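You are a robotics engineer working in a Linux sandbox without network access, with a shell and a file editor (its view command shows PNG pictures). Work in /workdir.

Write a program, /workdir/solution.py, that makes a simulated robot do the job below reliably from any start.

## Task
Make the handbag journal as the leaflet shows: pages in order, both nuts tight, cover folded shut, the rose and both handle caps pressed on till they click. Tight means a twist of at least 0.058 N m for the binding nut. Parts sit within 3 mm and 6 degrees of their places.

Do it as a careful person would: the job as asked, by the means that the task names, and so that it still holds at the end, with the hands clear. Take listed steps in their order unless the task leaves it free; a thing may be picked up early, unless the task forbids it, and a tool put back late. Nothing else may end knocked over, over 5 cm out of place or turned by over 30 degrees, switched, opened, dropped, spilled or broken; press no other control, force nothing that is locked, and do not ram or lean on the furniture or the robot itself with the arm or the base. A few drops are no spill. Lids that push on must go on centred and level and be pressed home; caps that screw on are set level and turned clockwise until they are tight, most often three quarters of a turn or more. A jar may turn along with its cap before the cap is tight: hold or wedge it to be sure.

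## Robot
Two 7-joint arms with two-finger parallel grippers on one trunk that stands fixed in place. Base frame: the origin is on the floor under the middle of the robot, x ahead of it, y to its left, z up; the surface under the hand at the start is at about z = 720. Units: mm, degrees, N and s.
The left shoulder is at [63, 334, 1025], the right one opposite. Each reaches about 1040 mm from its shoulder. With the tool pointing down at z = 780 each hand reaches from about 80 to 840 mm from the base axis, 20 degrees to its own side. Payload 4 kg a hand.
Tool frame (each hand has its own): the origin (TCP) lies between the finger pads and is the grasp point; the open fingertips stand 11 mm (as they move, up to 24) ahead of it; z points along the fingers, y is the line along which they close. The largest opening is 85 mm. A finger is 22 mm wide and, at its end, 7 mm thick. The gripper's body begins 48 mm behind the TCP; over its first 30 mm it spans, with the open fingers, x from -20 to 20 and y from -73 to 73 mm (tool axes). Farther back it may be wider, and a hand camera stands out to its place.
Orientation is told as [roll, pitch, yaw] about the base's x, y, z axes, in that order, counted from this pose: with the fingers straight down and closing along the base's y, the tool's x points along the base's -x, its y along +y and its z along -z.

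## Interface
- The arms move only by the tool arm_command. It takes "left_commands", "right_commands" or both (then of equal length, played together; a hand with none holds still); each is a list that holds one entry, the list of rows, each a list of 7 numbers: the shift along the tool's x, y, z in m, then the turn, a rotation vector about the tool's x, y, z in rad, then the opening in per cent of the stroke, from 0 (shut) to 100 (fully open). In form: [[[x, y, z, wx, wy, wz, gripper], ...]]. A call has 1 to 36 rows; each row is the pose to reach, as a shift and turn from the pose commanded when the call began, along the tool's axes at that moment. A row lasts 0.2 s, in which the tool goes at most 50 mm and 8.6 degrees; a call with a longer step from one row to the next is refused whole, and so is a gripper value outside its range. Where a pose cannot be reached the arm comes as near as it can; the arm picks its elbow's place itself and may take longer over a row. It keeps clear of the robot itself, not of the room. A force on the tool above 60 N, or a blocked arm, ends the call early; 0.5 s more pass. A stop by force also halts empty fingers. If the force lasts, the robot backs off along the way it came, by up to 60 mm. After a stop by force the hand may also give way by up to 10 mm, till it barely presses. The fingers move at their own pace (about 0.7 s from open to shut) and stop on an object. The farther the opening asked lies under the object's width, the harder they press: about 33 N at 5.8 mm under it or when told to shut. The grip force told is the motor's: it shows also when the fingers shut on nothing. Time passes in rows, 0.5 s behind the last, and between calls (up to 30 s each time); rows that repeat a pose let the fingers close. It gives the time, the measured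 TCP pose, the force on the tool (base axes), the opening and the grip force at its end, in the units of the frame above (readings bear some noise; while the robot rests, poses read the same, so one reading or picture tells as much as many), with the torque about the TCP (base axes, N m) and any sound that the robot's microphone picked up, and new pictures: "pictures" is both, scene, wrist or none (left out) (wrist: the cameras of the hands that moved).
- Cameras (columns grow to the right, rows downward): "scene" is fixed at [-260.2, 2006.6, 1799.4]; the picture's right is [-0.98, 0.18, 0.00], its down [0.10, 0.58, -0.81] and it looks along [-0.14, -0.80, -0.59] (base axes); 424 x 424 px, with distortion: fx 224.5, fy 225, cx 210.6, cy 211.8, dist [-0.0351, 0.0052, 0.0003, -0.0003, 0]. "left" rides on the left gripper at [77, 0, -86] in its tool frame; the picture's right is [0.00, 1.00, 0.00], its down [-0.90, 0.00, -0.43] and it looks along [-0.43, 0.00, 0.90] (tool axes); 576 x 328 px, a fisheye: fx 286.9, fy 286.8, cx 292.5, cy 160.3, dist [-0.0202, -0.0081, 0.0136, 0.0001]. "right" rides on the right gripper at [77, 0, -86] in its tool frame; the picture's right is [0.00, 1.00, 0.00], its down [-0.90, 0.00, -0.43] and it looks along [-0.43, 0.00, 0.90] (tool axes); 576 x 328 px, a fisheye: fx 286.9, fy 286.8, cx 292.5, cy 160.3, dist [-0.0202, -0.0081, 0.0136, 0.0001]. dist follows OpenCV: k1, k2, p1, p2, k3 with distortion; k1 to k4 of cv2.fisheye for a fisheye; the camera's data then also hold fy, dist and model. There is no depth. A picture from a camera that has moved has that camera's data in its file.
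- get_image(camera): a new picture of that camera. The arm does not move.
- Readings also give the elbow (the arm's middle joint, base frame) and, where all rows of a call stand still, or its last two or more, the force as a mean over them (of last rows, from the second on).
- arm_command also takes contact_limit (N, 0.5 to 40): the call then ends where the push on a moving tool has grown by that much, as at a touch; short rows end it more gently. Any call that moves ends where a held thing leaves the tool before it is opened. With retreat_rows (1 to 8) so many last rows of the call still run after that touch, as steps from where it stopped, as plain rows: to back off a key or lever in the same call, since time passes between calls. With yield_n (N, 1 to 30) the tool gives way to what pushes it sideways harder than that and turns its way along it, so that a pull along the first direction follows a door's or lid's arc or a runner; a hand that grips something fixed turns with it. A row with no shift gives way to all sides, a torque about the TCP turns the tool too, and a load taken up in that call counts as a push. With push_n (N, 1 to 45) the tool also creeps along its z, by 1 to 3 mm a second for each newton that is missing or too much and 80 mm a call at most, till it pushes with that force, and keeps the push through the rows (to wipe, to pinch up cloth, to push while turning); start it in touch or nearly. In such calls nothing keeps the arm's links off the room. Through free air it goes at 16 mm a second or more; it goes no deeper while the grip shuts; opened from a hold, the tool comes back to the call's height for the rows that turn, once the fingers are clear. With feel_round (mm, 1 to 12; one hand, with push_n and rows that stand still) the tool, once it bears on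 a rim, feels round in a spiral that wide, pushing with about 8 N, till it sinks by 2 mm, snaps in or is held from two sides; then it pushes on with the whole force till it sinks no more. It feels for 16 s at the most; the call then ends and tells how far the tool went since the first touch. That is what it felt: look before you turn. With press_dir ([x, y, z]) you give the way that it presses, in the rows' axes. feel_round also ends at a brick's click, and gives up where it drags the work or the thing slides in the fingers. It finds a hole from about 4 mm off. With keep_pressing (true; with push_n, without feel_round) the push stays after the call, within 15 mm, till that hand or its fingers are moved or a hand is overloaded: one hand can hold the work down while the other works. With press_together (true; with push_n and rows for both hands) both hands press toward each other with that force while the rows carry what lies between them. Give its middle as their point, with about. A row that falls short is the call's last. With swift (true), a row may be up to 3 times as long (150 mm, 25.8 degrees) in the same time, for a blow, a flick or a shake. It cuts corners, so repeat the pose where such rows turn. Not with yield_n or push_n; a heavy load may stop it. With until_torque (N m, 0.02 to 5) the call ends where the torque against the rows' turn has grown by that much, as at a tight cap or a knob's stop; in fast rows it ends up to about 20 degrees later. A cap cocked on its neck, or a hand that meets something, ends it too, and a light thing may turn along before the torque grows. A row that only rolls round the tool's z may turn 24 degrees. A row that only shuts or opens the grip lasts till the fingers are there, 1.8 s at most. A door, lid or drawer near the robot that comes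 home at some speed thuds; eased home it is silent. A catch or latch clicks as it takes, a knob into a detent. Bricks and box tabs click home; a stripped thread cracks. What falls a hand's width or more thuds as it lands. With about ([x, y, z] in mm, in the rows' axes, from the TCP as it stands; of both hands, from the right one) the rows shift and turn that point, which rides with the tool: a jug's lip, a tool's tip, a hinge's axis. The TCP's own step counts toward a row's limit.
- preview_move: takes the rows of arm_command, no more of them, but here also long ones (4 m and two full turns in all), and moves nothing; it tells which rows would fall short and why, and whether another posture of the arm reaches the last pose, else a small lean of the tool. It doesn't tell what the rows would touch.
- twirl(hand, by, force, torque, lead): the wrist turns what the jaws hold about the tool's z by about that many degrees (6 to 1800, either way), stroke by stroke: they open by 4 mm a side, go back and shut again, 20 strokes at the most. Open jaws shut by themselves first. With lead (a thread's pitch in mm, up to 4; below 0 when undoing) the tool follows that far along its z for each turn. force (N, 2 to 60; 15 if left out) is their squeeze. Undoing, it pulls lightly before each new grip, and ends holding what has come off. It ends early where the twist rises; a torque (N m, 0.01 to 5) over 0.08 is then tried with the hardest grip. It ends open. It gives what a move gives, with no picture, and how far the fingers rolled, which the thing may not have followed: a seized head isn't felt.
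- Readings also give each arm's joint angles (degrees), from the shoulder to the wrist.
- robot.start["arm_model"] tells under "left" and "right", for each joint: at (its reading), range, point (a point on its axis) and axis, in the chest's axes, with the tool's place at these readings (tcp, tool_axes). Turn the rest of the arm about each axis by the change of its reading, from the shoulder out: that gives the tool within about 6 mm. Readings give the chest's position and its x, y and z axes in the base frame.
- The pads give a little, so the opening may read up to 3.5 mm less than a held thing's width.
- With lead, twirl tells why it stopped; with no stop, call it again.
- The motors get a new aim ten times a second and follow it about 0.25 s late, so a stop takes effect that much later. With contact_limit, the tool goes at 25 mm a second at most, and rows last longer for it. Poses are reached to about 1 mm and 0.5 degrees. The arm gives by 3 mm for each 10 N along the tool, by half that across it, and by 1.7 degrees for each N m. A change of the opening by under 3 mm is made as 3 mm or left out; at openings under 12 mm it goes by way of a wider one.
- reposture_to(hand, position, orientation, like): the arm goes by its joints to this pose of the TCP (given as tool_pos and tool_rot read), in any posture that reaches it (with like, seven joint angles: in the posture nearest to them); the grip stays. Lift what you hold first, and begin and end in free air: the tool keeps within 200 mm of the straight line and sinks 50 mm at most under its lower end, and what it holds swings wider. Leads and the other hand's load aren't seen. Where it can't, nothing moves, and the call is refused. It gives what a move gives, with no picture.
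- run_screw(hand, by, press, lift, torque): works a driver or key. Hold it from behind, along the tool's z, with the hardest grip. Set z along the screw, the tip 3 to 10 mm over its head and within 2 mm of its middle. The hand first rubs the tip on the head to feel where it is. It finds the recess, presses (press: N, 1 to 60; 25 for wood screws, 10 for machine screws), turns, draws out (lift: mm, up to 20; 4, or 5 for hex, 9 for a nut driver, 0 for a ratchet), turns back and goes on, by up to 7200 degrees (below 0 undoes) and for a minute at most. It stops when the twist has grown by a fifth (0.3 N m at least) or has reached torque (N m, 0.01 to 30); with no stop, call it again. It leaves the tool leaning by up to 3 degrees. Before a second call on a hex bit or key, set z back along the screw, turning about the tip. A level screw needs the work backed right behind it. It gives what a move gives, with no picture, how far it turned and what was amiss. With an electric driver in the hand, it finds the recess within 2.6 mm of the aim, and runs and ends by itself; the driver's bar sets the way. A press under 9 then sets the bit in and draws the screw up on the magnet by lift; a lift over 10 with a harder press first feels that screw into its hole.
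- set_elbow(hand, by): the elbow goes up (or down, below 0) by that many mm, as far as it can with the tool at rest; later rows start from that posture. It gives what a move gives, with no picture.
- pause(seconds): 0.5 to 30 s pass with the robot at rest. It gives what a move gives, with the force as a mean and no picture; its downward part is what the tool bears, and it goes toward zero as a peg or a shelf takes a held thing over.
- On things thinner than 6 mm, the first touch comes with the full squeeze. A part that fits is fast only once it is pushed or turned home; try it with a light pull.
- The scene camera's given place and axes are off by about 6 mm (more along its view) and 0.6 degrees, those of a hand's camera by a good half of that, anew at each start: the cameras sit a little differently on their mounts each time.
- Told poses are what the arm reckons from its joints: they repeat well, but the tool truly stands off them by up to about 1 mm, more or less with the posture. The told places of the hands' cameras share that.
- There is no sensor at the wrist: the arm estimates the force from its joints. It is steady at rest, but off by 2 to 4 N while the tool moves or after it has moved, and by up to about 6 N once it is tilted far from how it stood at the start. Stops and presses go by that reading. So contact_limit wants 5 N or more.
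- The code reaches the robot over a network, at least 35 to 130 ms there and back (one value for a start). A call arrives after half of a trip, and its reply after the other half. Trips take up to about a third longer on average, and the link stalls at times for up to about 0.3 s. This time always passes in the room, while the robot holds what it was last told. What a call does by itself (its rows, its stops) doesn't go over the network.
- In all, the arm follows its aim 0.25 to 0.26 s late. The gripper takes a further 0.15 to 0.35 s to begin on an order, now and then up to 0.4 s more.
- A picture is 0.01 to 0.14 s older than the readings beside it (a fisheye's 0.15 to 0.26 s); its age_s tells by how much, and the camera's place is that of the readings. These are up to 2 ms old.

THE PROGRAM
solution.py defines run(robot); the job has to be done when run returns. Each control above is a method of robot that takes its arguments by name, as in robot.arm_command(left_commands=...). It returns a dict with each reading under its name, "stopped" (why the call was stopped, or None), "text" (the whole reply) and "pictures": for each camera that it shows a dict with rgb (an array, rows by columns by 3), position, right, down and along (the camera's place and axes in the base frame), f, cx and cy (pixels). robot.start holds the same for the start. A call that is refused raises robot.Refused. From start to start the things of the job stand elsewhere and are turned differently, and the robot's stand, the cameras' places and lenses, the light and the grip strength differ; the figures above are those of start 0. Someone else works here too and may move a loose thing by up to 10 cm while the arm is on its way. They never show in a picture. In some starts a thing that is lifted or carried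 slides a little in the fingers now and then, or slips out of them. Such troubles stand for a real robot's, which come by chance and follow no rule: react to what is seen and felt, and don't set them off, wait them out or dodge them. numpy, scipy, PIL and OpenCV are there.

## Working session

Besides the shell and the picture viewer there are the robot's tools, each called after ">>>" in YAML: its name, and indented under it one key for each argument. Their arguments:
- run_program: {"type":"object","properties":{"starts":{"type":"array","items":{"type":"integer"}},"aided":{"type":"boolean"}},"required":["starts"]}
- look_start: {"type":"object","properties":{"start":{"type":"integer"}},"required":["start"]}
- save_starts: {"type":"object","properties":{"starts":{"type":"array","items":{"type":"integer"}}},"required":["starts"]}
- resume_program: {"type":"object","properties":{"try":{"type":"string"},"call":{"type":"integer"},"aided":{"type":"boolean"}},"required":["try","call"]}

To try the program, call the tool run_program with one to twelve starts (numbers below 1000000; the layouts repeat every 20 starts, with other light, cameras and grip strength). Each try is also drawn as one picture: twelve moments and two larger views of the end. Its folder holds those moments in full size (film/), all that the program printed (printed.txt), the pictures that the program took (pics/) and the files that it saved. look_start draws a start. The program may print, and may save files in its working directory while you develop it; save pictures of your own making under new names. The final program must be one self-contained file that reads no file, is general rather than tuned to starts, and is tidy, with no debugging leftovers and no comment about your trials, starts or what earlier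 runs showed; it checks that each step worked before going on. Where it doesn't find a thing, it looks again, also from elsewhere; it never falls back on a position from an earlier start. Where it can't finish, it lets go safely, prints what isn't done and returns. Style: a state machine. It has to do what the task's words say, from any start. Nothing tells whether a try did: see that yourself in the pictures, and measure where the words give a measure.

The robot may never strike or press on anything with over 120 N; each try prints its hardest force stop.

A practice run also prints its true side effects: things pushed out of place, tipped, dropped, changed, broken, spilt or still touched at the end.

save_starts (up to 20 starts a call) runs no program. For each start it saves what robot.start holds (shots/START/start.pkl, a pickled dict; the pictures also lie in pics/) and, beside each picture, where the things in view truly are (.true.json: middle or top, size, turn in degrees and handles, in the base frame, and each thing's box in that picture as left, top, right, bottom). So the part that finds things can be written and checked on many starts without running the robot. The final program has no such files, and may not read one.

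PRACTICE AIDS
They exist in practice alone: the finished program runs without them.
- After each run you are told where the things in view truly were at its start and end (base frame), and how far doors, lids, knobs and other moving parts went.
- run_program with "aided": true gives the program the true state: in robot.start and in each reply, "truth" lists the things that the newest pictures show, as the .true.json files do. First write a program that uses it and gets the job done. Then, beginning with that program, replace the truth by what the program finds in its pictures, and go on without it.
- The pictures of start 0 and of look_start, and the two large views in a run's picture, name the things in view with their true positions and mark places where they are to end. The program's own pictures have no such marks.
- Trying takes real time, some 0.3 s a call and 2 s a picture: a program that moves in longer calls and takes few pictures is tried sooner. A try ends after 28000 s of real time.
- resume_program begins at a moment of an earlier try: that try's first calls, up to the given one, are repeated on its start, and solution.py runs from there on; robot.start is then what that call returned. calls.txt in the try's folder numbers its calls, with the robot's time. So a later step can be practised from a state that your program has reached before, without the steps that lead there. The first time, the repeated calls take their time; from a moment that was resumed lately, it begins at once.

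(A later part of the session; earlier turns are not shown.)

```bash
cd /workdir && cat src/h_job.py
```

```text
# ---------------------------------------------------------------- the job

FRONT_RISE = ((5, 5, 86), (10, 10, 82), (20, 20, 74), (30, 30, 70), (45, 45, 67), (60, 60, 64), (75, 75, 61),
              (90, 90, 58), (95, 100, 54), (98, 110, 48), (101, 120, 41))
FRONT_OVER = ((101, 130, 37), (101, 140, 34), (101, 149, 33))
FLAP_PATH = ((8, 9, 42), (16, 18, 41), (28, 31, 40), (42, 46, 39), (56, 62, 39), (70, 77, 38), (84, 92, 38),
             (93, 107, 38), (95, 120, 37), (95, 135, 37), (95, 147, 37))
STROKE_TURN, STROKES, TIGHT = 260.0, 6, 0.11
MOST_VISITS = 20


class Job(Bench):
    """One method for each state. It does one piece of work, checks it, and gives the next state."""

    def __init__(self, robot):
        super().__init__(robot)
        self.first_views = [self.left.view(), self.right.view()]
        self.missing_pages = list(PAGE_ORDER)
        self.bare_posts, self.loose_nuts, self.bare_pins = [0, 1], {}, [1, 0]

    def survey(self):
        cover, score = max(map(spot_cover, self.first_views), key=lambda find: find[1])
        if self.cover is None and score > 0.38:
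            self.cover = cover
        self.right.straighten()
        self.right.park()
        self.left.straighten()
        self.find_block(self.find_cover())
        return State.SEAT_COVER

    def seat_cover(self):
        self.find_cover()
        offset = inverse(self.seat()) @ self.cover
        if abs(offset[0, 3]) < 15 and abs(offset[1, 3]) < 7 and abs(yaw_of(offset)) < 5 and tilt_of(offset) < 2:
            self.cover = at_height(levelled(self.cover), BLOCK_Z + CARD)
            return State.CALIBRATE
        if self.clear_handle(np.inf):
            return State.SEAT_COVER
        arm = self.use(self.left)
        hold = pose(CLASP_POST + UP * (12 + finger_reach(5)), tool(0))
        by = 90 - yaw_of(self.cover) % 360
        midway = flat(self.seat()[:3, 3] - (35, 0, 0), yaw_of(self.cover) + by / 2)
        view = arm.shoot(raised(self.cover @ hold, 45), midway @ hold, self.seat() @ hold, opening=26)
        self.cover = fit_cover([view], self.cover, ANY_WAY)
        if self.cover is None:
            raise Trouble("the cover is not where it was")
        arm.pick(self.cover, self.cover @ hold, 5, 0, clear=28, slack=3)
        arm.go(arm.putting(at_height(self.cover, 765)), step=8)
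        arm.go(*(arm.putting(at_height(place, 765)) for place in (midway, self.seat())), step=20)
        arm.go(arm.putting(raised(self.seat(), 15)), step=8, rest=3, pictures="wrist")
        held = fit_cover([arm.view()], arm.load(), ANY_WAY)
        if held is not None:
            arm.held = inverse(arm.pose) @ held
        arm.settle(arm.putting(raised(self.seat(), 8)), step=8)
        arm.touch(arm.putting(raised(self.seat(), -14)))
        self.cover = self.seat()
        arm.release(14)
        return State.SEAT_COVER

    def calibrate(self):
        if not self.calibrated:
            covers = [self.calibrate_arm(self.use(arm)) for arm in (self.right, self.left)]
            self.cover, self.right.bias = covers[1], covers[0] @ inverse(covers[1])
            self.calibrated = True
            self.find_block(self.find_cover())
            return State.SEAT_COVER
        self.cover = at_height(self.cover, self.cover_z)
        return State.STACK_PAGES

    def calibrate_arm(self, arm):
        """Feels for the cover's height, then finds the camera's errors from six pictures; gives the cover's pose."""
        centre = apply(self.cover, (10, 0, 0))
        views = [arm.shoot(arm.eased(pose(centre + shift, tool(yaw)), centre), opening=STROKE) for shift, yaw in
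                 (((0, 0, 170), -90), ((0, 70, 85), -90), ((0, -70, 85), -120), ((0, 0, 85), -180),
                  ((0, 0, 85), -260), ((-30, 30, 75), -240))]
        feeler = arm.eased(pose(centre + UP * finger_reach(0), tool(-180)), centre)
        shut = arm.shoot(raised(feeler, 12), height=800, opening=0)
        if not arm.touch(raised(feeler, -10)):
            raise Trouble("the cover was not felt", State.SEAT_COVER)
        self.cover_z = apply(arm.pose, [(x, y, finger_reach(0)) for x in (-9, 9) for y in (-4, 4)])[:, 2].min()
        arm.go(raised(arm.aim, 50), step=15)
        found = calibrate(views, shut, at_height(self.cover, self.cover_z), arm.correction)
        if found is None:
            raise Trouble("the cover's print was not found in all pictures", State.SEAT_COVER)
        arm.correction = found[0]
        return levelled(found[1])

    def stack_pages(self):
        if not self.missing_pages:
            return State.SET_NUTS
        name, level = self.missing_pages[0], PAGE_THICK * (len(PAGE_ORDER) - len(self.missing_pages) + 1)
        if not self.unchecked:
            self.lay_page(name, level)
        stacked = any(self.page_shows(level, self.left.yaw + turned) for turned in (0, -50))
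        self.unchecked = False
        if not stacked:
            raise Trouble(f"the {name} page does not lie on the stack")
        self.missing_pages.pop(0)
        return State.STACK_PAGES

    def lay_page(self, name, level):
        """Takes a page by its long edges and threads it on the binding posts."""
        arm = self.use(self.left)
        if name not in self.pages:
            self.find_pages(self.missing_pages)
        page = self.pages.pop(name)
        seat = self.on_cover(arm, (PAGE_SEAT, 0, level))
        hold = min((pose((0, 40 * end, finger_reach(PAGE_WIDTH) - 5), tool(90 * end)) for end in (1, -1)),
                   key=lambda hold: arm.awkward(page @ hold) + arm.awkward(seat @ hold))
        view = arm.shoot(raised(page @ hold, 40), seat @ hold, height=800, opening=PAGE_WIDTH + 12)
        page = fit_page(view, page, (30, 30, 8, 1, 1, 30))
        if page is None:
            raise Trouble(f"the {name} page is not where it was")
        page = levelled(page) if tilt_of(page) < 2.5 else page
        arm.pick(page, page @ hold, PAGE_WIDTH, PAGE_WIDTH - 2, clear=9, slack=4)
        self.unchecked = True
        over = BINDING_HEIGHT + PAGE_THICK - level
        view = arm.shoot(arm.putting(raised(seat, over + 8)), height=800)
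        page = fit_page(view, arm.load(), (10, 10, 2, 2, 2, 5))
        if page is None:
            raise Trouble(f"the {name} page has slid in the fingers")
        arm.held = inverse(arm.pose) @ page
        if not self.track(arm, view):
            raise Trouble("the cover is not where it was", State.SEAT_COVER)
        seat = self.on_cover(arm, (PAGE_SEAT, 0, level))
        arm.settle(arm.putting(raised(seat, over + 4)))
        arm.touch(*(arm.putting(raised(seat, height)) for height in (over + 1.5, 3)))
        if arm.load()[2, 3] > seat[2, 3] + 7:
            raise Trouble(f"the {name} page did not go over the posts")
        arm.release(rise=30)

    def page_shows(self, level, yaw):
        """Whether a picture with the hand at a yaw shows a page on the posts at a level."""
        view = self.look_at_cover(self.left, (PAGE_SEAT, 0, level), 135, [yaw], aside=0.25)
        seat = self.on_cover(self.left, (PAGE_SEAT, 0, level))
        page = fit_page(view, seat, (5, 5, 5, 1, 1, 5), reach=2)
        return page is not None and (abs(page - seat)[:3, 3] < (2.5, 2.5, PAGE_THICK / 2)).all()

    def nut_height(self, post):
        """The height of the nut on a binding post, or None if there is none."""
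        arm = self.left
        view = self.look_at_cover(arm, BINDING_POSTS[post] + UP * NUT_LOOSE, 130, (-120, -90, -60), 0.6)
        return height_on_post(view, NUT, self.on_cover(arm, BINDING_POSTS[post])[:3, 3], np.arange(12, 25, 0.25))

    def set_nuts(self):
        if not self.bare_posts:
            return State.TIGHTEN_NUTS
        arm, post = self.left, self.bare_posts[0]
        self.right.park()
        seats = [(self.on_cover(arm, BINDING_POSTS[post] + UP * NUT_LOOSE, yaw), pitch, 0)
                 for yaw in (150, 180, 210) for pitch in range(-18, 19, 6)]
        if not self.unchecked:
            self.bring(arm, NUT, self.fetch(NUT, seats), BINDING_HEIGHT, 800)
            arm.release(rise=30)
        height = self.nut_height(post)
        self.unchecked = False
        if height is None or height > NUT_LOOSE + 2:
            raise Trouble("the nut does not sit on its post")
        self.loose_nuts[self.bare_posts.pop(0)] = 0
        return State.SET_NUTS

    def tighten_nuts(self):
        if not self.loose_nuts:
            return State.MAKE_ROOM
        arm, post = self.left, min(self.loose_nuts)
        if not self.right.pressing:
            self.hold_down(-68, 0)
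        height = self.nut_height(post)
        if height is None:
            del self.loose_nuts[post]
            self.bare_posts.append(post)
            raise Trouble("a nut has come off its post", State.SET_NUTS)

        def grasp():
            foot = NUT_LOOSE - self.loose_nuts[post] * STROKE_TURN / 360 * NUT_PITCH
            upright = self.on_cover(arm, BINDING_POSTS[post] + UP * foot) @ NUT.hold(0, 0)
            return pose(upright[:3, 3], tool(arm.bearing(upright) - 180 + STROKE_TURN / 2))

        arm.travel(raised(grasp(), 12), height=800, opening=22)
        arm.settle(grasp(), step=6)
        while self.loose_nuts[post] < STROKES:
            arm.grip(NUT.squeeze)
            if arm.width < NUT.squeeze + 0.5:
                raise Trouble("the fingers did not close on the nut")
            arm.go(raised(arm.aim, -1), loaded=True)
            stopped = arm.roll(-STROKE_TURN, loaded=True)
            self.loose_nuts[post] += 1
            arm.grip(22)
            if stopped or arm.roll(STROKE_TURN):
                raise Trouble("the wrist was stopped while it turned the nut")
            arm.settle(grasp())
        stops = 0
        for _ in range(4):
            arm.adopt(self.robot.twirl(hand=arm.name, by=720, force=15, lead=NUT_PITCH, torque=TIGHT))
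            stops += "twist" in (arm.reply["stopped"] or "")
            if stops == 2:
                break
        arm.release(4, rise=30)
        height = self.nut_height(post)
        if stops < 2 or height is None or height > NUT_TIGHT + 1.5:
            raise Trouble("the nut is not tight on the pages")
        del self.loose_nuts[post]
        return State.TIGHTEN_NUTS

    def make_room(self):
        """Sees to it that nothing is in the way of the folding fingers, and that the rose is ready to be taken."""
        self.right.park()
        part, views = self.find_part(ROSE)
        u, v, _ = apply(inverse(self.cover), part[:3, 3])
        if tilt_of(part) > 10 or u < 220 and abs(v) < 30 or under_cover(self.cover, part[:3, 3], 12):
            self.restage(ROSE, part, views)
            return State.MAKE_ROOM
        return State.MAKE_ROOM if self.clear_handle(2 - BEAD_RADIUS) else State.FOLD_FRONT

    def fold_front(self):
        self.right.park()
        arm = self.left
        if not self.folded:
            self.look_at_cover(arm, (0, 0, 0), 170, (-120, -90))
        arm.travel(self.finger(arm, 190, 0, 40, STROKE, outer=False))
        self.hold_down(-44, 25)
        self.folded = True
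        self.hook_panel(arm, 0, STROKE, 175)
        self.lead_panel(arm, 0, STROKE, FRONT_RISE)
        self.hold_down(-75, 25)
        self.lead_panel(arm, 0, STROKE, FRONT_OVER)
        self.close_panel(arm, 0, STROKE, FRONT_OVER[-1], 40, (20, 34, 26))
        if self.corner(arm)[2] > 27:
            raise Trouble("the front panel's eyelet did not go over the clasp post")
        arm.hold(14)
        return State.FOLD_FLAP

    def fold_flap(self):
        arm = self.right
        self.hook_panel(arm, FLAP_V, 56, -137)
        self.lead_panel(arm, FLAP_V, 56, FLAP_PATH)
        self.close_panel(arm, FLAP_V, 56, FLAP_PATH[-1], 44, (-14, -36, -33))
        arm.go(self.finger(arm, *self.corner(arm), lean=60), loaded=True, rest=2, pictures="wrist")
        if locate([arm.view()], self.on_cover(arm, (0, 0, 0)), lambda eye: PRESSED_FLAP, 8, 0.5, (-2, 0, 2))[1] < 0.25:
            raise Trouble("the flap does not lie shut over the clasp post")
        arm.hold(12)
        self.left.go(moved(self.left.aim, 25 * self.cover[:3, 0] + 25 * UP), step=5)
        self.left.pressing = False
        return State.PRESS_ROSE

    def press_rose(self):
        arm = self.left
        seats = [(self.on_cover(arm, CLASP_POST + UP * ROSE_HOME, 180), pitch, 0) for pitch in (0, -6, -12, -18)]
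        self.press_on(ROSE, seats, CLASP_HEIGHT, 820)
        self.clasped = True
        arm.park()
        self.right.go(moved(self.right.aim, 20 * UP - 25 * self.cover[:3, 0]), step=5)
        self.right.pressing = False
        return State.LAY_HANDLE

    def bag_view(self):
        """A picture of the folded bag and its handle from above, with the bag's pose brought up to date."""
        return self.look_at_cover(self.use(self.right), HANDLE_SEAT[:3, 3], 175, [-90], aside=0.1)

    def lay_handle(self):
        arm = self.right
        view = self.bag_view()
        seat = arm.bias @ self.cover @ HANDLE_SEAT
        handle = fit_handle([view], seat)
        if handle is not None and (abs(apply(handle, HANDLE_ENDS) - apply(seat, HANDLE_ENDS)) < (3.5, 3.5, 11.5)).all():
            return State.PRESS_CAPS
        self.find_handle()
        self.take_handle(seat)
        view = arm.shoot(arm.putting(raised(seat, PIN_HEIGHT + 8)), height=800)
        handle = fit_handle([view], arm.load(), (5, 5, 2, 4, 4, 3))
        if handle is None:
            raise Trouble("the handle has slid in the fingers")
        arm.held = inverse(arm.pose) @ handle
        arm.settle(arm.putting(raised(seat, PIN_HEIGHT + 4)))
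        arm.touch(*(arm.putting(raised(seat, height)) for height in (PIN_HEIGHT + 1.5, 1.5)))
        arm.release()
        self.handle = seat
        return State.LAY_HANDLE

    def press_caps(self):
        if not self.bare_pins:
            return State.CHECK
        arm, pin = self.right, EAR_PINS[self.bare_pins[0]]
        outward = np.sign(pin[1]) * 105
        seats = [(self.on_cover(arm, pin + UP * CAP_HOME, outward + 90 - 90 * way), way * pitch,
                  way * min(4, 4 - pitch / 4)) for way in (1, -1) for pitch in range(-12, 19, 6)]
        self.press_on(CAP, seats, PIN_HEIGHT, 805)
        self.bare_pins.pop(0)
        return State.PRESS_CAPS

    def check(self):
        """Looks whether the bag is still shut under its rose, and both caps are on their pins."""
        arm = self.right
        self.bag_view()
        for index, pin in enumerate(EAR_PINS):
            post = self.on_cover(arm, pin)[:3, 3]
            if height_on_post(arm.look(post, 135, [-270], aside=0.6), CAP, post, [CAP_HOME], 2.5) is None:
                self.bare_pins.append(index)
        if self.bare_pins:
            raise Trouble("a cap is not on its pin", State.PRESS_CAPS)
        return State.DONE

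    def recover(self, everything=False):
        """Puts back what is held and lifts the hands clear; a hand that holds the cover down stays, till the end."""
        for arm in (self.left, self.right):
            arm.pressing &= not everything
            try:
                if not arm.pressing:
                    arm.withdraw()
            except (Trouble, self.robot.Refused):
                arm.held = None
                arm.grip(arm.width + 10)


def run(robot):
    job, state, visits = Job(robot), State.SURVEY, Counter()
    while state is not State.DONE and visits[state] < MOST_VISITS:
        visits[state] += 1
        try:
            state = getattr(job, state.name.lower())()
        except (Trouble, robot.Refused, ValueError, cv2.error) as trouble:
            print(f"Trouble while {state.value}: {trouble}")
            job.recover()
            state = getattr(trouble, "back", None) or state
    job.recover(everything=True)
    job.left.park()
    job.right.park()
    if state is State.DONE:
        print("The journal is finished.")
    else:
        print("Not done:", ", ".join(later.value for later in list(State)[list(State).index(state):-1]))
```

```bash
cd /workdir && cat src/g_bench.py
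```

```text
# ---------------------------------------------------------------- finding and handling things

class State(Enum):
    SURVEY = "finding the cover and the pressing block"
    SEAT_COVER = "laying the cover on the block"
    CALIBRATE = "measuring the cameras against the cover"
    STACK_PAGES = "stacking the pages"
    SET_NUTS = "setting the nuts on their posts"
    TIGHTEN_NUTS = "tightening the nuts"
    MAKE_ROOM = "making room to fold"
    FOLD_FRONT = "folding the front panel"
    FOLD_FLAP = "folding the flap"
    PRESS_ROSE = "pressing the rose on"
    LAY_HANDLE = "laying the handle on its pins"
    PRESS_CAPS = "pressing the caps on"
    CHECK = "checking the finished journal"
    DONE = "done"


ACROSS = (165.0, 180.0, 195.0)      # yaws at which the picture's long side lies along the bench
FLAP_V = 32.0                       # where along its width the flap is folded and held


class Bench:
    """What is known of the things on the bench, and the skills to find, take and press them."""

    def __init__(self, robot):
        self.robot = robot
        self.left, self.right = Arm(robot, "left"), Arm(robot, "right")
        self.block = self.cover = self.handle = self.handle_view = None
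        self.calibrated = self.folded = self.clasped = False
        self.unchecked = False      # a part was carried toward its place, and may or may not be there
        self.pages = {}
        self.leads = {NUT: [], ROSE: [], CAP: []}

    def use(self, arm):
        """Gets the other arm out of the way, unless it is holding the cover down."""
        other = self.right if arm is self.left else self.left
        if not other.pressing:
            other.park()
        return arm

    def on_cover(self, arm, point, yaw=0.0):
        """A pose in the cover's frame, as an arm measures it."""
        return arm.bias @ self.cover @ flat(point, yaw)

    def seat(self):
        return self.block @ flat((SEAT_ON_BLOCK, 0, CARD))

    def sweep(self, side, near=None):
        """Points from over which the whole bench is seen: those nearest a point, or on one side, first."""
        columns = (320, 60) if self.right.pressing else (320, 30, -240)
        points = [self.block[:3, 3] + (x, side * y, BOARD_Z - BLOCK_Z) for y in columns for x in (-140, 20)]
        return points if near is None else sorted(points, key=lambda point: norm(point - near))

    # -- the cover

    def find_cover(self):
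        """Looks for the open cover, at its last place first."""
        arm = self.use(self.left)
        points = [vec(x, y, BLOCK_Z) for x in (560, 400) for y in (100, 350, -150)]
        if self.cover is not None:
            points.insert(0, apply(self.cover, (20, 0, 0)))
        for point in points:
            view = arm.look(point, 265, ACROSS)
            cover, score = spot_cover(view)
            if score > 0.38:
                cover = fit_cover([view], cover, ANY_WAY)
                if cover is not None:
                    self.cover = cover
                    return view
        raise Trouble("the cover was not found")

    def find_block(self, view):
        """Looks again from over where the block seems to be, till it is in the middle of the picture."""
        for point in (vec(*self.cover[:2, 3], BLOCK_Z) + (0, y, 0) for y in (-200, 200, 0)):
            for _ in range(3):
                block, score = spot_block(view, self.cover)
                if score < 0.3:
                    break
                if abs(block[1, 3] - view.position[1]) < 45 and score > 0.38:
                    self.block = block
                    self.left.fence = self.right.fence = block[0, 3] + 125
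                    return
                view = self.left.look(block[:3, 3], 265, ACROSS)
            view = self.left.look(point, 265, ACROSS)
        raise Trouble("the pressing block was not found")

    def track(self, arm, view, reach=12):
        """Brings the cover's pose up to date from a close picture; tells whether that showed it."""
        guess = arm.bias @ self.cover
        cover = fit_bag(view, guess, self.clasped, reach) if self.folded else fit_cover([view], guess, ON_LEVEL)
        if cover is not None:
            self.cover = inverse(arm.bias) @ cover
        return cover is not None

    def look_at_cover(self, arm, point, height, yaws, aside=0.2):
        """A picture of a point of the cover, with its pose brought up to date; looks from higher up if need be."""
        for rise, reach in ((0, 12), (80, 110), (0, 12)):
            view = arm.look(self.on_cover(arm, point)[:3, 3], height + rise, yaws, aside)
            if self.track(arm, view, reach) and not rise:
                return view
        raise Trouble("the cover is not where it was", None if self.folded else State.SEAT_COVER)

    # -- pages and handle

    def find_pages(self, names):
        arm, finds = self.use(self.left), []
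        row = [self.block[:3, 3] + (-165, y, 0) for y in (95, -95)]
        for point in row + self.sweep(1):
            finds += [find for find in spot_pages(arm.look(point, 250, ACROSS))
                      if gap(find[1], self.on_cover(arm, (PAGE_SEAT, 0, 0)))[0] > 25]
            finds = distinct(finds, 25)
            if len(finds) >= len(names):
                self.pages = name_pages(finds, names)
                return
        raise Trouble("not all pages were found")

    def find_handle(self):
        arm = self.use(self.right)
        points = [self.block[:3, 3] + (20, y, 0) for y in (-300, -150)] + self.sweep(-1)
        if self.handle is not None:
            points.insert(0, apply(self.handle, HANDLE_MIDDLE))
        for point in points:
            view = self.handle_view = arm.look(point, 240, ACROSS)
            handle, score = spot_handle(view, lambda grid: under_cover(self.cover, grid) & (not self.folded))
            self.handle = fit_handle([view], handle) if score > 0.4 else None
            if self.handle is not None:
                return
        raise Trouble("the handle was not found")

    def take_handle(self, place):
        """Takes the handle near the apex of its arc, where the fingers have room and a place for it is in reach."""
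        arm, doubt = self.right, 0 if self.calibrated else 9
        grid, busy = clutter(self.handle_view, BLOCK_Z)
        options = []
        for run in BEAD_PITCH * np.arange(-5, 6):
            bead, along = bead_at(run)
            sunk = np.clip((BLOCK_Z + 2.5 - apply(self.handle, bead)[2]) / 2, 0, 1)
            for yaw in (0, 180):
                hold = pose(bead + UP * (finger_reach(2 * BEAD_RADIUS) - 5), tool(heading(along) + yaw))
                cost = arm.awkward(self.handle @ hold) + arm.awkward(place @ hold) + abs(run) / 5
                options.append((cost + sunk * self.fouling(grid, busy, BEAD_RADIUS, self.handle @ hold), hold))
        _, hold = min(options, key=lambda option: option[0])
        view = arm.shoot(raised(self.handle @ hold, 45), place @ hold, opening=28 + doubt)
        handle = fit_handle([view, self.handle_view] if self.calibrated else [view], self.handle)
        if handle is None:
            raise Trouble("the handle is not where it was")
        self.handle = handle
        arm.pick(handle, raised(handle @ hold, -doubt), 2 * BEAD_RADIUS, 0, clear=16 + 2 * doubt, slack=5 + 2 * doubt)

    def crowding(self, handle, height):
        """Whether the handle lies on the cover's seat, or higher than a height where the flap is hooked."""
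        u, v, z = apply(inverse(self.seat()) @ handle, BEADS[:, 0]).T
        return ((u > -165) & (u < 200) & (abs(v) < 78) | (u > -225) & (abs(v - FLAP_V) < 28) & (z > height)).any()

    def clear_handle(self, height):
        """Moves the handle away from the block if it is in the way; tells whether it was."""
        self.find_handle()
        if not self.crowding(self.handle, height):
            return False
        place = at_height(levelled(self.handle), BOARD_Z + BEAD_RADIUS)
        while self.crowding(moved(place, 12 * self.block[:3, 0]), -np.inf):
            place = moved(place, -5 * self.block[:3, 0])
        arm = self.right
        self.take_handle(place)
        arm.travel(arm.putting(at_height(place, BLOCK_Z + BEAD_RADIUS + 4)), height=790)
        arm.touch(arm.putting(at_height(place, BLOCK_Z + BEAD_RADIUS)))
        arm.release()
        self.handle = place
        return True

    # -- nuts, rose and caps

    def arm_for(self, kind):
        return self.use(self.right if kind is CAP else self.left)

    def loose(self, point, view=None):
        """Whether a loose part may lie at a point: not on the leaflet, nor at or behind a post or an eyelet."""
        fittings = apply(self.cover, POST_POINTS if self.folded else [*POST_POINTS, *EYELETS])
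        if view is not None:
            fittings = view.on_plane(view.pixel(fittings), point)
        return point[0] < self.block[0, 3] + 135 and np.linalg.norm((fittings - point)[:, :2], axis=1).min() > 9

    def note_leads(self, view, kind):
        leads = []
        for clue, spot in spot_parts(view, kind):
            if self.loose(spot[:3, 3], view):
                shape = locate([view], raised(spot, -kind.height / 2), kind.shape, 3)[1]
                leads.append((min(clue, 0.7) + shape - 0.4 * under_cover(self.cover, spot[:3, 3]), spot))
        self.leads[kind] = distinct(self.leads[kind] + leads, 12)

    def inspect(self, arm, kind, lead):
        """Looks closely at a lead from two sides; gives the part's pose and the pictures, or None."""
        views = [arm.look(lead[:3, 3], 150)]
        spots = [spot[:3, 3] for _, spot in spot_parts(views[0], kind) if norm((spot - lead)[:2, 3]) < 14]
        if not spots:
            self.note_leads(views[0], kind)
            return None
        views.append(arm.look(spots[0], 135, arm.yaw + vec(-120, -90, 90, 120), aside=0.5))
        part, score = fit_part(views, kind, spots[0])
        if tilt_of(part) > 10 and score > 0.2:
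            first = arm.yaw
            views += [arm.look(kind.middle(part), 125, [first + by], aside=0.6) for by in (-120, 120)]
            part, score = fit_part(views, kind, spots[0])
        if min(locate([view], part, kind.shape, 0.5)[1] for view in views[:2]) < 0.15:
            self.note_leads(views[-1], kind)
            return None
        return (part, views) if score > 0.33 and kind.suits(views[0], kind.middle(part)) and self.loose(part[:3, 3]) else None

    def find_part(self, kind):
        """Follows up the leads for a kind of part, sweeping the bench for more; the find stays the first lead."""
        arm, refuted = self.arm_for(kind), []
        last = self.leads[kind][0][1][:3, 3] if self.leads[kind] else None
        points = self.sweep(arm.side, last)
        for count, point in enumerate([None, *points]):
            if point is not None:
                self.note_leads(arm.look(point, 230, ACROSS), kind)
            least = 0.3 if count == len(points) else 1.05 if count < 3 else 0.95
            while self.leads[kind] and self.leads[kind][0][0] > least:
                lead = self.leads[kind].pop(0)[1]
                if len(refuted) > 15 or any(norm((lead - other)[:2, 3]) < 8 for other in refuted):
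                    continue
                found = self.inspect(arm, kind, lead)
                if found:
                    self.leads[kind].insert(0, (2.0, pose(kind.middle(found[0]))))
                    return found
                refuted.append(lead)
        raise Trouble(f"no loose {kind.name} was found")

    def take_part(self, arm, kind, part, views, grasp, *later):
        """Looks once more from just over a grasp, and takes the part."""
        view = arm.shoot(raised(grasp, 32), *later, opening=2 * kind.radius + 16)
        seen, score = locate([view], part, kind.shape, 3, 0.25)
        if score < 0.27:
            raise Trouble(f"the {kind.name} is not where it was")
        if gap(seen, part)[0] < 1.2:
            seen, _ = fit_edges([view, *views], seen, kind.shape, (3, 3, 2, 0, 0, 0), (0.8,))
        arm.pick(seen, moved(grasp, (seen - part)[:3, 3]), 2 * kind.radius, kind.squeeze,
                 clear=kind.height + 2, slack=3 if tilt_of(part) < 10 else 7)

    def restage(self, kind, part, views):
        """Sets a part down on a free spot nearby, turned as far toward upright as one grasp allows."""
        arm, tilt = self.arm_for(kind), tilt_of(part)
        middle, floor = kind.middle(part), kind.lowest(part)
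        grid, busy = clutter(views[0], floor)
        options = []
        for direction in [heading(part[:3, 2])] if 10 < tilt < 170 else ALL_YAWS:
            for camera, lean in ((camera, lean) for camera in (180, 0) for lean in (-20, -10, 0, 10, 20, 26)):
                tip = vec(*middle[:2], floor + 1 + 11 * np.sin(np.radians(abs(lean)))) - toward(direction) * lean / 10
                grasp = (pose(tip, tool(direction + camera, toward(direction + 90) * lean))
                         @ pose(-UP * finger_reach(2 * kind.radius)))
                by = min(tilt, lean + (42 if camera else 10))
                cost = arm.awkward(grasp) + self.fouling(grid, busy, kind.radius, grasp) + abs(lean - tilt / 4) / 4
                options.append((cost + 30 * (33 < tilt - by < 100), grasp, toward(direction + 90) * -by))
        _, grasp, righting = min(options, key=lambda option: option[0])
        stance = turn(righting) @ part[:3, :3]
        u, v, _ = np.moveaxis(apply(inverse(self.seat()), grid), -1, 0)
        cost = (ndimage.maximum_filter(blur(busy, 4), 35) + np.linalg.norm(grid - middle, axis=2) / 300
                + ((u > -230) & (u < 230) & (abs(v) < 105)) - np.linalg.norm(grid - arm.shoulder, axis=2).clip(0, 440) / 150)
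        spot = grid[np.unravel_index(cost.argmin(), cost.shape)]
        places = [pose(spot, turn(UP * yaw) @ stance) for yaw in ALL_YAWS]
        hold = inverse(part) @ grasp
        place = min(places, key=lambda place: arm.awkward(place @ hold) + self.cramped(arm, place, hold))
        place = raised(place, TABLE_Z - 1 - kind.lowest(place))
        self.take_part(arm, kind, part, views, grasp)
        arm.travel(arm.putting(raised(place, 20)), height=795)
        arm.touch(arm.putting(place))
        self.leads[kind][0] = (2.0, pose(kind.middle(arm.load())))
        arm.release(14)

    @staticmethod
    def cramped(arm, place, hold):
        """A cost for a wrist close to the shoulder, and for a part that could not be taken again in the same way."""
        wrist = apply(place @ hold, (0, 0, -310))
        again = pose(place[:3, 3], turn(swing(UP, place[:3, 2]) / 4) @ TOOL_DOWN)
        return max(0, 430 - norm(wrist - arm.shoulder)) / 5 + (tilt_of(place) > 40) * arm.strain(again)

    @staticmethod
    def fouling(grid, busy, radius, grasp):
        """A cost for whatever shows where the fingers would come down beside a thing of a radius."""
        centre = apply(grasp, UP * finger_reach(2 * radius))
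        along, across, _ = np.moveaxis(abs((grid - centre) @ turn(UP * heading(grasp[:3, 1]))), -1, 0)
        under = (across < 13) & (along > radius + 4) & (along < radius + 19)
        return 150 * busy[under].sum() / (under.sum() + 1)

    def holds(self, kind, seats):
        """The ways (cost, pose, hold) to hold a part at some seats, each a pose, a pitch and an offset."""
        arm = self.right if kind is CAP else self.left
        return [(arm.awkward(seat @ kind.hold(pitch, offset)) + abs(pitch) / 2, seat, kind.hold(pitch, offset))
                for seat, pitch, offset in seats]

    def fetch(self, kind, seats):
        """Takes a loose part for the most convenient of some seats, and gives that seat's pose."""
        for _ in range(5):
            part, views = self.find_part(kind)
            if tilt_of(part) < 10:
                break
            self.restage(kind, part, views)
        else:
            raise Trouble(f"the {kind.name} would not stand upright")
        arm = self.arm_for(kind)
        grid, busy = clutter(views[0], part[2, 3] + 3)
        turns = [flat(part[:3, 3], yaw) for yaw in ALL_YAWS]
        fouling = [self.fouling(grid, busy, kind.radius, turned @ kind.hold(0, 0)) for turned in turns]
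        options = [(cost + foul + arm.awkward(turned @ hold)
                    + abs(arm.winding(turned @ hold) - arm.winding(seat @ hold)) / 60, turned, hold, seat)
                   for cost, seat, hold in self.holds(kind, seats) for turned, foul in zip(turns, fouling)]
        _, part, hold, seat = min(options, key=lambda option: option[0])
        self.take_part(arm, kind, part, views, part @ hold)
        return seat

    def bring(self, arm, kind, seat, top, height):
        """Carries the held part over a post whose top is at a height, and sets it on; gives its foot's height."""
        self.unchecked = True
        place = inverse(arm.bias @ self.cover) @ seat
        over = arm.putting(at_height(seat, self.cover[2, 3] + top + 35))
        view = arm.shoot(over, height=height)
        part = fit_held(view, kind, arm.load())
        if part is None or abs(np.dot((part - arm.load())[:3, 3], arm.pose[:3, 0])) > 1.5:
            raise Trouble(f"the {kind.name} has slid in the fingers")
        arm.held = inverse(arm.pose) @ part
        if not self.track(arm, view):
            self.look_at_cover(arm, place[:3, 3], 170, arm.yaw + vec(-30, 0, 30))
            arm.travel(over, height=height)
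        base = arm.bias @ self.cover @ at_height(place, 0)
        arm.settle(arm.putting(raised(base, top + 5)), step=15)
        arm.touch(*(arm.putting(raised(base, height)) for height in (top + 2, place[2, 3] - 0.5)))
        if top - 2 < self.foot(arm) < top + 2:
            arm.push(9, feel_round=2.5)
            arm.push(3)
        if self.foot(arm) > top - 2:
            raise Trouble(f"the {kind.name} did not go on its post")
        self.leads[kind].pop(0)

    def foot(self, arm):
        """The held part's height over the back panel."""
        return apply(inverse(arm.bias @ self.cover) @ arm.load(), (0, 0, 0))[2]

    def press_on(self, kind, seats, top, height):
        """Sets a part on its post and presses till it clicks: in the fingers first, then from on top."""
        arm = self.arm_for(kind)
        arm.clicked = False
        if self.unchecked:
            self.look_at_cover(arm, HANDLE_SEAT[:3, 3], 175, [-90], aside=0.5 * arm.side)
        else:
            self.bring(arm, kind, self.fetch(kind, seats), top, height)
            arm.press_home((12, 19, 25))
            arm.release(6, rise=kind.height + 12)
        if not arm.clicked:
            _, seat, hold = min(self.holds(kind, seats), key=lambda option: option[0])
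            tips = raised(seat @ hold, (finger_reach(0) - apply(inverse(hold), UP * kind.height)[2]) / -hold[2, 2])
            arm.travel(raised(tips, 14), height=height, opening=0)
            arm.settle(raised(tips, 10))
            arm.touch(raised(tips, 8), raised(tips, -6))
            self.unchecked = arm.pose[2, 3] > tips[2, 3] - 1
            if self.unchecked:
                arm.press_home((22, 30, 38, 45))
            arm.go(raised(arm.aim, 25), step=10)
        if not arm.clicked:
            raise Trouble(f"the {kind.name} did not click")
        self.unchecked = False

    # -- holding and folding the cover

    def finger(self, arm, u, v, z, width=0.0, outer=True, lean=49):
        """The leant hand whose lower finger has its tip's inner or outer corner at a point of the cover."""
        return (self.on_cover(arm, (u, v, z)) @ pose((0, 0, 0), tool(90, (0, arm.side * lean, 0)))
                @ pose((0, arm.side * (width / 2 + 4 * outer), -finger_reach(width))))

    def corner(self, arm):
        """Where on the cover the shut fingers' lower corner is."""
        return apply(inverse(arm.bias @ self.cover) @ arm.pose, (0, -4 * arm.side, finger_reach(0)))

    def hold_down(self, u, v):
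        """Holds the open cover on the block with the right hand's shut fingers."""
        arm = self.right
        arm.travel(self.finger(arm, u, v, 12), height=790, opening=0)
        if not arm.touch(self.finger(arm, u, v, -4)) or abs(self.corner(arm)[2]) > 3:
            raise Trouble("the fingers did not come down on the cover")
        arm.hold(12)

    def lead_panel(self, arm, v, width, path):
        """Leads a panel along a path: the angles of its strip and of itself, and the finger's place on it."""
        strip = SPINE_WIDTH if arm.side > 0 else STRIP_WIDTH
        points = [vec(SPINE_HINGE, -CARD / 2, 0) + strip * toward(first) + run * toward(second)
                  + CARD / 2 * toward(second - 90) for first, second, run in path]
        arm.go(*(self.finger(arm, arm.side * u, v, z, width, outer=second > 130)
                 for (u, z, _), (_, second, _) in zip(points, path)), step=8, opening=width, loaded=True)

    def hook_panel(self, arm, v, width, end):
        """Gets the lower finger under the end of a panel that overhangs the block."""
        def at(depth, z):
            return self.finger(arm, end - arm.side * depth, v, z, width, outer=False)

        arm.travel(at(-9, 20), opening=width)
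        arm.settle(at(-9, -2.6), step=6)
        arm.go(at(3, -2.8), at(6, -2.3), at(9, 0), at(12, 4), step=2.5)

    def close_panel(self, arm, v, width, last, height, places):
        """Shuts the fingers over a panel, comes down on it from a height, and wipes along it through some places.

        The strip leans in too far as it is led; the wipe draws the panel back till its eyelet drops over the post.
        """
        for opening in np.linspace(width, 0, int(width / 25) + 2)[1:]:
            self.lead_panel(arm, v, opening, [last])
        arm.go(self.finger(arm, places[0], v, height), step=3)
        if not arm.touch(self.finger(arm, places[0], v, 19)):
            raise Trouble("the panel did not come along")
        arm.push(7, rows=3)
        arm.push(9, *((u - self.corner(arm)[0]) * self.cover[:3, 0] for u in places[1:]), rows=4)
```

```bash
cd /workdir && cat src/f_arm.py src/b_kit.py
```

```text
# ---------------------------------------------------------------- the arms

class Trouble(Exception):
    """A step did not go as it should; back names an earlier state that has to be done again."""

    def __init__(self, message, back=None):
        super().__init__(message)
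        self.back = back


TRAVEL_Z = 815.0
STROKE = 85.0
ALL_YAWS = np.arange(0, 360, 15.0)
HAND_HULL = np.array([(102, y, z) for y in (-25, 25) for z in (-70, -110)]
                     + [(x, y, -48) for x in (-20, 20) for y in (-73, 73)]
                     + [55 * toward(angle) + UP * z for angle in ALL_YAWS for z in (-130, -310)])


class Arm:
    """One arm: its measured pose, the pose last commanded, its camera and what it holds."""

    def __init__(self, robot, name):
        self.robot, self.name = robot, name
        self.side = 1 if name == "left" else -1
        self.shoulder = (np.array(robot.start["chest position"])
                         + robot.start["arm_model"][name]["point"][1])
        self.correction = np.zeros(7)
        self.bias = np.eye(4)    # turns a true pose into the one that this arm measures
        self.fence = np.inf      # x of the leaflet's foot
        self.held = None         # a held thing's pose in the tool frame
        self.origin = None       # the tool pose in which it was picked up
        self.pressing = False    # the fingers hold the cover down
        self.clicked = False
        self.opening = STROKE
        self.adopt(robot.start)

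    def read(self, reply):
        self.reply = reply
        angles = Rotation.from_euler("xyz", reply[self.name + "_tool_rot"], degrees=True)
        self.pose = pose(reply[self.name + "_tool_pos"], angles.as_matrix() @ TOOL_DOWN)
        self.width = reply[self.name + "_width"]
        self.joints = reply[self.name + "_joint angles"]
        self.clicked |= any(sound in reply.get("text", "").partition("heard:")[2] for sound in ("snap", "click"))

    def adopt(self, reply):
        """Takes the measured pose as the commanded one, after a call that found its own way."""
        self.read(reply)
        self.aim = self.pose
        wound = self.bearing(self.pose) - 180 - self.side * self.joints[6]
        self.yaw = wound + wrap(yaw_and_lean(self.pose)[0] - wound)

    def view(self):
        return View(self.reply["pictures"][self.name], self.pose, self.width, self.correction)

    def load(self):
        """Where the held thing is."""
        return self.pose @ self.held

    def putting(self, place):
        """The tool pose that brings the held thing to a place."""
        return place @ inverse(self.held)

    # -- which poses suit the arm

    def bearing(self, target):
        """The direction of the forearm as the leant tool sees it; the last joint turns from there."""
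        reach = apply(target, (0, 0, -310)) - self.shoulder
        bend = np.arccos(np.clip((norm(reach) ** 2 + 314 ** 2 - 421 ** 2) / (628 * norm(reach)), -1, 1))
        slope = min(bend - np.arcsin(unit(reach)[2]), 1.2)
        forearm = toward(heading(reach)) * np.cos(slope) - UP * np.sin(slope)
        return heading(turn(-yaw_and_lean(target)[1]) @ forearm)

    def strain(self, target):
        """By how many mm the wrist would be outside its comfortable distance from the shoulder."""
        distance = norm(apply(target, (0, 0, -310)) - self.shoulder)
        return max(0.0, distance - 712, 275 - distance)

    def awkward(self, target):
        """A cost for strain, for a wrist near its stop and for a hand near the leaflet."""
        x, _, z = apply(target, HAND_HULL).T
        room = abs(wrap(yaw_and_lean(target)[0] - self.bearing(target)))
        return self.strain(target) + 2 * max(0, 30 - room) + max(0, (x - 0.36 * (z - TABLE_Z)).max() - self.fence)

    def effort(self, target):
        return self.awkward(target) + norm(yaw_and_lean(target)[1]) / 4 + abs(self.winding(target) - self.yaw) / 40

    def eased(self, target, point):
        """The pose, leant about a point as little as brings it into comfortable reach."""
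        axis = unit(np.cross(UP, point - self.shoulder))
        for angle in sorted(range(-45, 46, 2), key=abs):
            if self.strain(target) == 0:
                break
            leant = pose(point, turn(axis * angle)) @ moved(target, -point)
            if self.strain(leant) == 0:
                return leant
        return target

    def winding(self, *targets):
        """The yaw of the first target, in the turn that leaves the wrist most room for them all."""
        yaws = np.unwrap([yaw_and_lean(target)[0] for target in targets], period=360)
        offsets = np.unwrap([yaw - self.bearing(target) for yaw, target in zip(yaws, targets)], period=360)
        middle = (offsets.min() + offsets.max()) / 2
        return yaws[0] + wrap(middle + 180) - 180 - middle

    # -- moves

    def play(self, rows, loaded=False, **options):
        """Runs rows (pose, yaw in full turns); gives why they stopped early, or None.

        loaded says that the tool presses on something and so stands off its commanded pose.
        """
        while rows:
            batch, rows = rows[:36], rows[36:]
            steps = [inverse(self.aim) @ row for row, _ in batch]
            commands = [[*map(float, s[:3, 3] / 1000), *map(float, np.radians(rotvec_of(s))),
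                         self.opening / STROKE * 100] for s in steps]
            extra = {k: v for k, v in options.items() if not (rows and k == "pictures")}
            reply = self.robot.arm_command(**{self.name + "_commands": [commands]}, **extra)
            self.read(reply)
            self.aim, self.yaw = batch[-1]
            stopped = reply["stopped"] or ("out of reach" if "out of reach" in reply["text"] else None)
            distance, angle = gap(self.aim, self.pose)
            if stopped or not loaded and (distance > 2 or angle > 1):
                self.adopt(reply)
            if stopped:
                return stopped
        return None

    def move(self, *targets, opening=None, step=45.0, yaw=None, rest=0, **options):
        """Goes through the targets in straight lines; yaw names the last one's yaw in full turns."""
        if opening is not None:
            self.opening = float(np.clip(opening, 0, STROKE))
        rows = []
        position, (_, lean), angle = self.aim[:3, 3], yaw_and_lean(self.aim), self.yaw
        for target in targets:
            new_angle, new_lean = yaw_and_lean(target)
            near = angle if yaw is None or target is not targets[-1] else yaw
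            new_angle = near + wrap(new_angle - near)
            count = int(np.ceil(max(norm(target[:3, 3] - position) / step, 1,
                                    np.hypot(new_angle - angle, 1.3 * norm(new_lean - lean)) / 7.5)))
            for k in np.arange(1, count + 1) / count:
                row_angle = angle + k * (new_angle - angle)
                rows.append((pose(position + k * (target[:3, 3] - position),
                                  tool(row_angle, lean + k * (new_lean - lean))), row_angle))
            position, lean, angle = target[:3, 3], new_lean, new_angle
        return self.play(rows + (rows[-1:] or [(self.aim, self.yaw)]) * rest, **options)

    def go(self, *targets, **options):
        """A move that must get there."""
        stopped = self.move(*targets, **options)
        if stopped:
            raise Trouble(f"the {self.name} arm stopped: {stopped}")

    def roll(self, by, **options):
        """Turns the upright tool about its axis in the fastest rows; clockwise is below 0."""
        angles = np.linspace(0, by, int(np.ceil(abs(by) / 23.5)) + 1)[1:]
        return self.play([(self.aim @ flat((0, 0, 0), -angle), self.yaw + angle) for angle in angles], **options)

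    def settle(self, target, **options):
        """Goes to a pose, so that the next move takes out what the motors leave over."""
        self.go(target, rest=1, **options)
        self.aim = self.pose

    def travel(self, target, *later, height=TRAVEL_Z, opening=None, **options):
        """Goes up, across and down to a pose, with the wrist turned to suit the later poses too."""
        height = max(height, min(self.aim[2, 3], target[2, 3]))
        if self.aim[2, 3] < height - 1:
            self.go(at_height(self.aim, height), step=20)
        self.pressing = False
        above = at_height(target, max(height, target[2, 3]))
        low = target[2, 3] < height
        self.go(above, yaw=self.winding(target, *later), opening=opening, step=45 if self.held is None else 25,
                **({} if low else options))
        if low:
            self.go(target, step=20, **options)

    def shoot(self, target=None, *later, **options):
        """A picture from a pose, taken once the arm has come to rest."""
        if target is None:
            self.go(rest=1, pictures="wrist")
        else:
            self.travel(target, *later, rest=3, pictures="wrist", **options)
        return self.view()

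    def look(self, point, height, yaws=ALL_YAWS, aside=0.2):
        """A picture of a point from a height over it, with the camera aside by a share of that height."""
        poses = [self.eased(pose(point + UP * (height - 86) + toward(yaw) * (77 - aside * height), tool(yaw)), point)
                 for yaw in yaws]
        return self.shoot(min(poses, key=self.effort), opening=STROKE if self.held is None else None)

    def grip(self, opening):
        self.move(opening=opening, rest=1, loaded=True)

    def touch(self, *targets):
        """Moves gently down through some poses; tells whether something was met on the way."""
        stopped = self.move(*targets, step=2.0, contact_limit=6.0)
        if stopped and "force" not in stopped and "blocked" not in stopped:
            raise Trouble(f"the {self.name} arm stopped: {stopped}")
        short = self.pose[2, 3] > targets[-1][2, 3] + 1.8
        if short:
            self.adopt(self.reply)
        return short or stopped is not None

    def push(self, force, *shifts, rows=10, **options):
        """Presses straight down with a force, and wipes through some shifts from where the tool is."""
        self.move(*(moved(self.aim, shift) for shift in shifts), step=1.5, rest=rows, push_n=force,
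                  press_dir=[float(c) for c in -self.aim[2, :3]], **options)
        self.adopt(self.reply)

    def hold(self, force):
        """Presses straight down, and goes on pressing while the other hand works."""
        self.push(force, rows=6, keep_pressing=True)
        self.pressing = True

    def press_home(self, forces):
        """Presses harder and harder till it clicks, and eases off."""
        for force in forces:
            if not self.clicked:
                self.push(force)
        self.push(3, rows=5)

    def pick(self, thing, grasp, width, squeeze, clear, slack):
        """Takes a thing of a width from a height clear over its grasp; the floor may be slack higher than thought."""
        advance = finger_reach(width) - finger_reach(self.opening)
        self.settle(raised(grasp, clear + 3), step=20)
        if self.touch(raised(grasp, clear), grasp):
            if self.pose[2, 3] > grasp[2, 3] + slack:
                raise Trouble("the fingers met something before they were round the part")
            self.go(raised(self.aim, advance + 0.8))
        self.grip(squeeze)
        if not width - 3.5 < self.width < width + 2 or self.width < squeeze + 0.5:
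            raise Trouble("the fingers did not close on the part")
        self.held, self.origin = inverse(self.pose) @ thing, self.pose

    def release(self, by=10.0, rise=45.0):
        self.held = None
        self.grip(self.width + by)
        self.go(raised(self.aim, rise), step=12)

    def withdraw(self):
        """After trouble: puts back what is still held, and lifts the hand clear."""
        self.adopt(self.reply)
        if self.held is not None and self.width > self.opening + 0.5:
            self.travel(raised(self.origin, 12), height=max(self.aim[2, 3] + 10, 800))
            self.touch(self.origin)
        if self.held is not None or self.aim[2, 3] < TRAVEL_Z and not self.pressing:
            self.release(6)

    def park(self):
        if self.side * self.aim[1, 3] < 480 or self.aim[2, 3] < 880:
            yaw = np.clip(self.yaw, -280, -80)
            self.travel(pose((400, 520 * self.side, 900), tool(yaw)), height=860, opening=STROKE)

    def straighten(self):
        """Brings the arm into its usual posture, with the elbow over the line to the hand."""
        if self.joints[1] < 0 or abs(self.joints[2]) > 100:
            target = pose((450, self.pose[1, 3], max(1000, self.pose[2, 3] - 50)), tool(-90))
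            azimuth = heading(target[:3, 3] - self.shoulder)
            self.adopt(self.robot.reposture_to(
                hand=self.name, position=[float(c) for c in target[:3, 3]], orientation=[0, 0, -90],
                like=[-self.side * azimuth, 35, 0, 95, 0, 50, self.side * (azimuth - 90)]))

# ---------------------------------------------------------------- the kit

TABLE_Z = 720.0
BOARD_Z = TABLE_Z + 6
BLOCK_Z = BOARD_Z + 8
BLOCK_SIZE = (231.0, 160.0)
CARD = 1.6

# The cover's frame: origin on top of the back panel's middle, x toward the front panel.
SPINE_HINGE, SPINE_WIDTH, FRONT_LENGTH = 51.0, 26.0, 98.0
STRIP_HINGE, STRIP_WIDTH, FLAP_LENGTH = -51.0, 28.0, 58.0
HALF_OUTLINE = [(175, 50.5), (77, 76.5), (51, 76.5), (-18, 59), (-23.5, 76.5), (-43.5, 76.5),
                (-46, 51), (-79, 50), (-130, 47), (-137, 39)]
COVER_OUTLINE = np.array(HALF_OUTLINE + [(x, -y) for x, y in HALF_OUTLINE[::-1]], float)
FRONT_EYELET, FLAP_EYELET = 149.6, -107.6
CLASP_POST, CLASP_HEIGHT = vec(-22, 0, 0), 35.5
BINDING_POSTS, BINDING_HEIGHT = (vec(39, 35, 0), vec(39, -35, 0)), 22.5
EAR_PINS, PIN_HEIGHT = (vec(-34, 68, 0), vec(-34, -68, 0)), 15.0
EYELETS = (vec(FRONT_EYELET, 0, 0), vec(FLAP_EYELET, 0, 0))
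POST_POINTS = [post + UP * z for posts, height in (([CLASP_POST], CLASP_HEIGHT), (BINDING_POSTS, BINDING_HEIGHT),
                                                   (EAR_PINS, PIN_HEIGHT))
               for post in posts for z in np.linspace(0, height + 3, 4)]
SEAT_ON_BLOCK = -17.0

# The print: a lattice of rings and daisies, laid out afresh on each panel (from x, to x, a ring).
PRINT_PITCH = 31.0
PRINT_PANELS = ((-137, -79, (-109.7, 11.15)), (-79, -51, (-51.0, 42.2)), (-51, 51, (-42.0, 46.9)),
                (51, 77, (77.0, 16.6)), (77, 175, (82.9, 47.6)))

# A page's frame: origin on top of its middle, x toward the holes.
PAGE_COLOURS = {"kraft": (215, 170, 112), "yellow": (229, 200, 90), "green": (128, 201, 154),
                "cream": (246, 242, 223), "pink": (251, 199, 212)}
PAGE_ORDER = ("kraft", "yellow", "green", "cream", "pink")
PAGE_WIDTH, PAGE_LENGTH, PAGE_THICK = 54.0, 112.0, 3.0
PAGE_HOLES, PAGE_HOLE_RADIUS = (vec(18, 35, 0), vec(18, -35, 0)), 3.1
PAGE_SEAT = 21.0
PAGE_Z = BLOCK_Z + PAGE_THICK

# The handle's frame: origin midway between its eyelets' centres, x away from its arc.
HANDLE_RADIUS, HANDLE_LEG, EYELET_THICK = 68.0, 30.0, 6.0
BEAD_RADIUS, BEAD_PITCH = 4.5, 9.2
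HANDLE_APEX = vec(-HANDLE_RADIUS - HANDLE_LEG, 0, 0)
HANDLE_SEAT = flat((EAR_PINS[0][0], 0, EYELET_THICK / 2))

# Heights of a part's foot over the back panel.
NUT_LOOSE, NUT_TIGHT, ROSE_HOME, CAP_HOME = 19.0, 15.0, 28.3, 6.0
NUT_PITCH = 0.8
```

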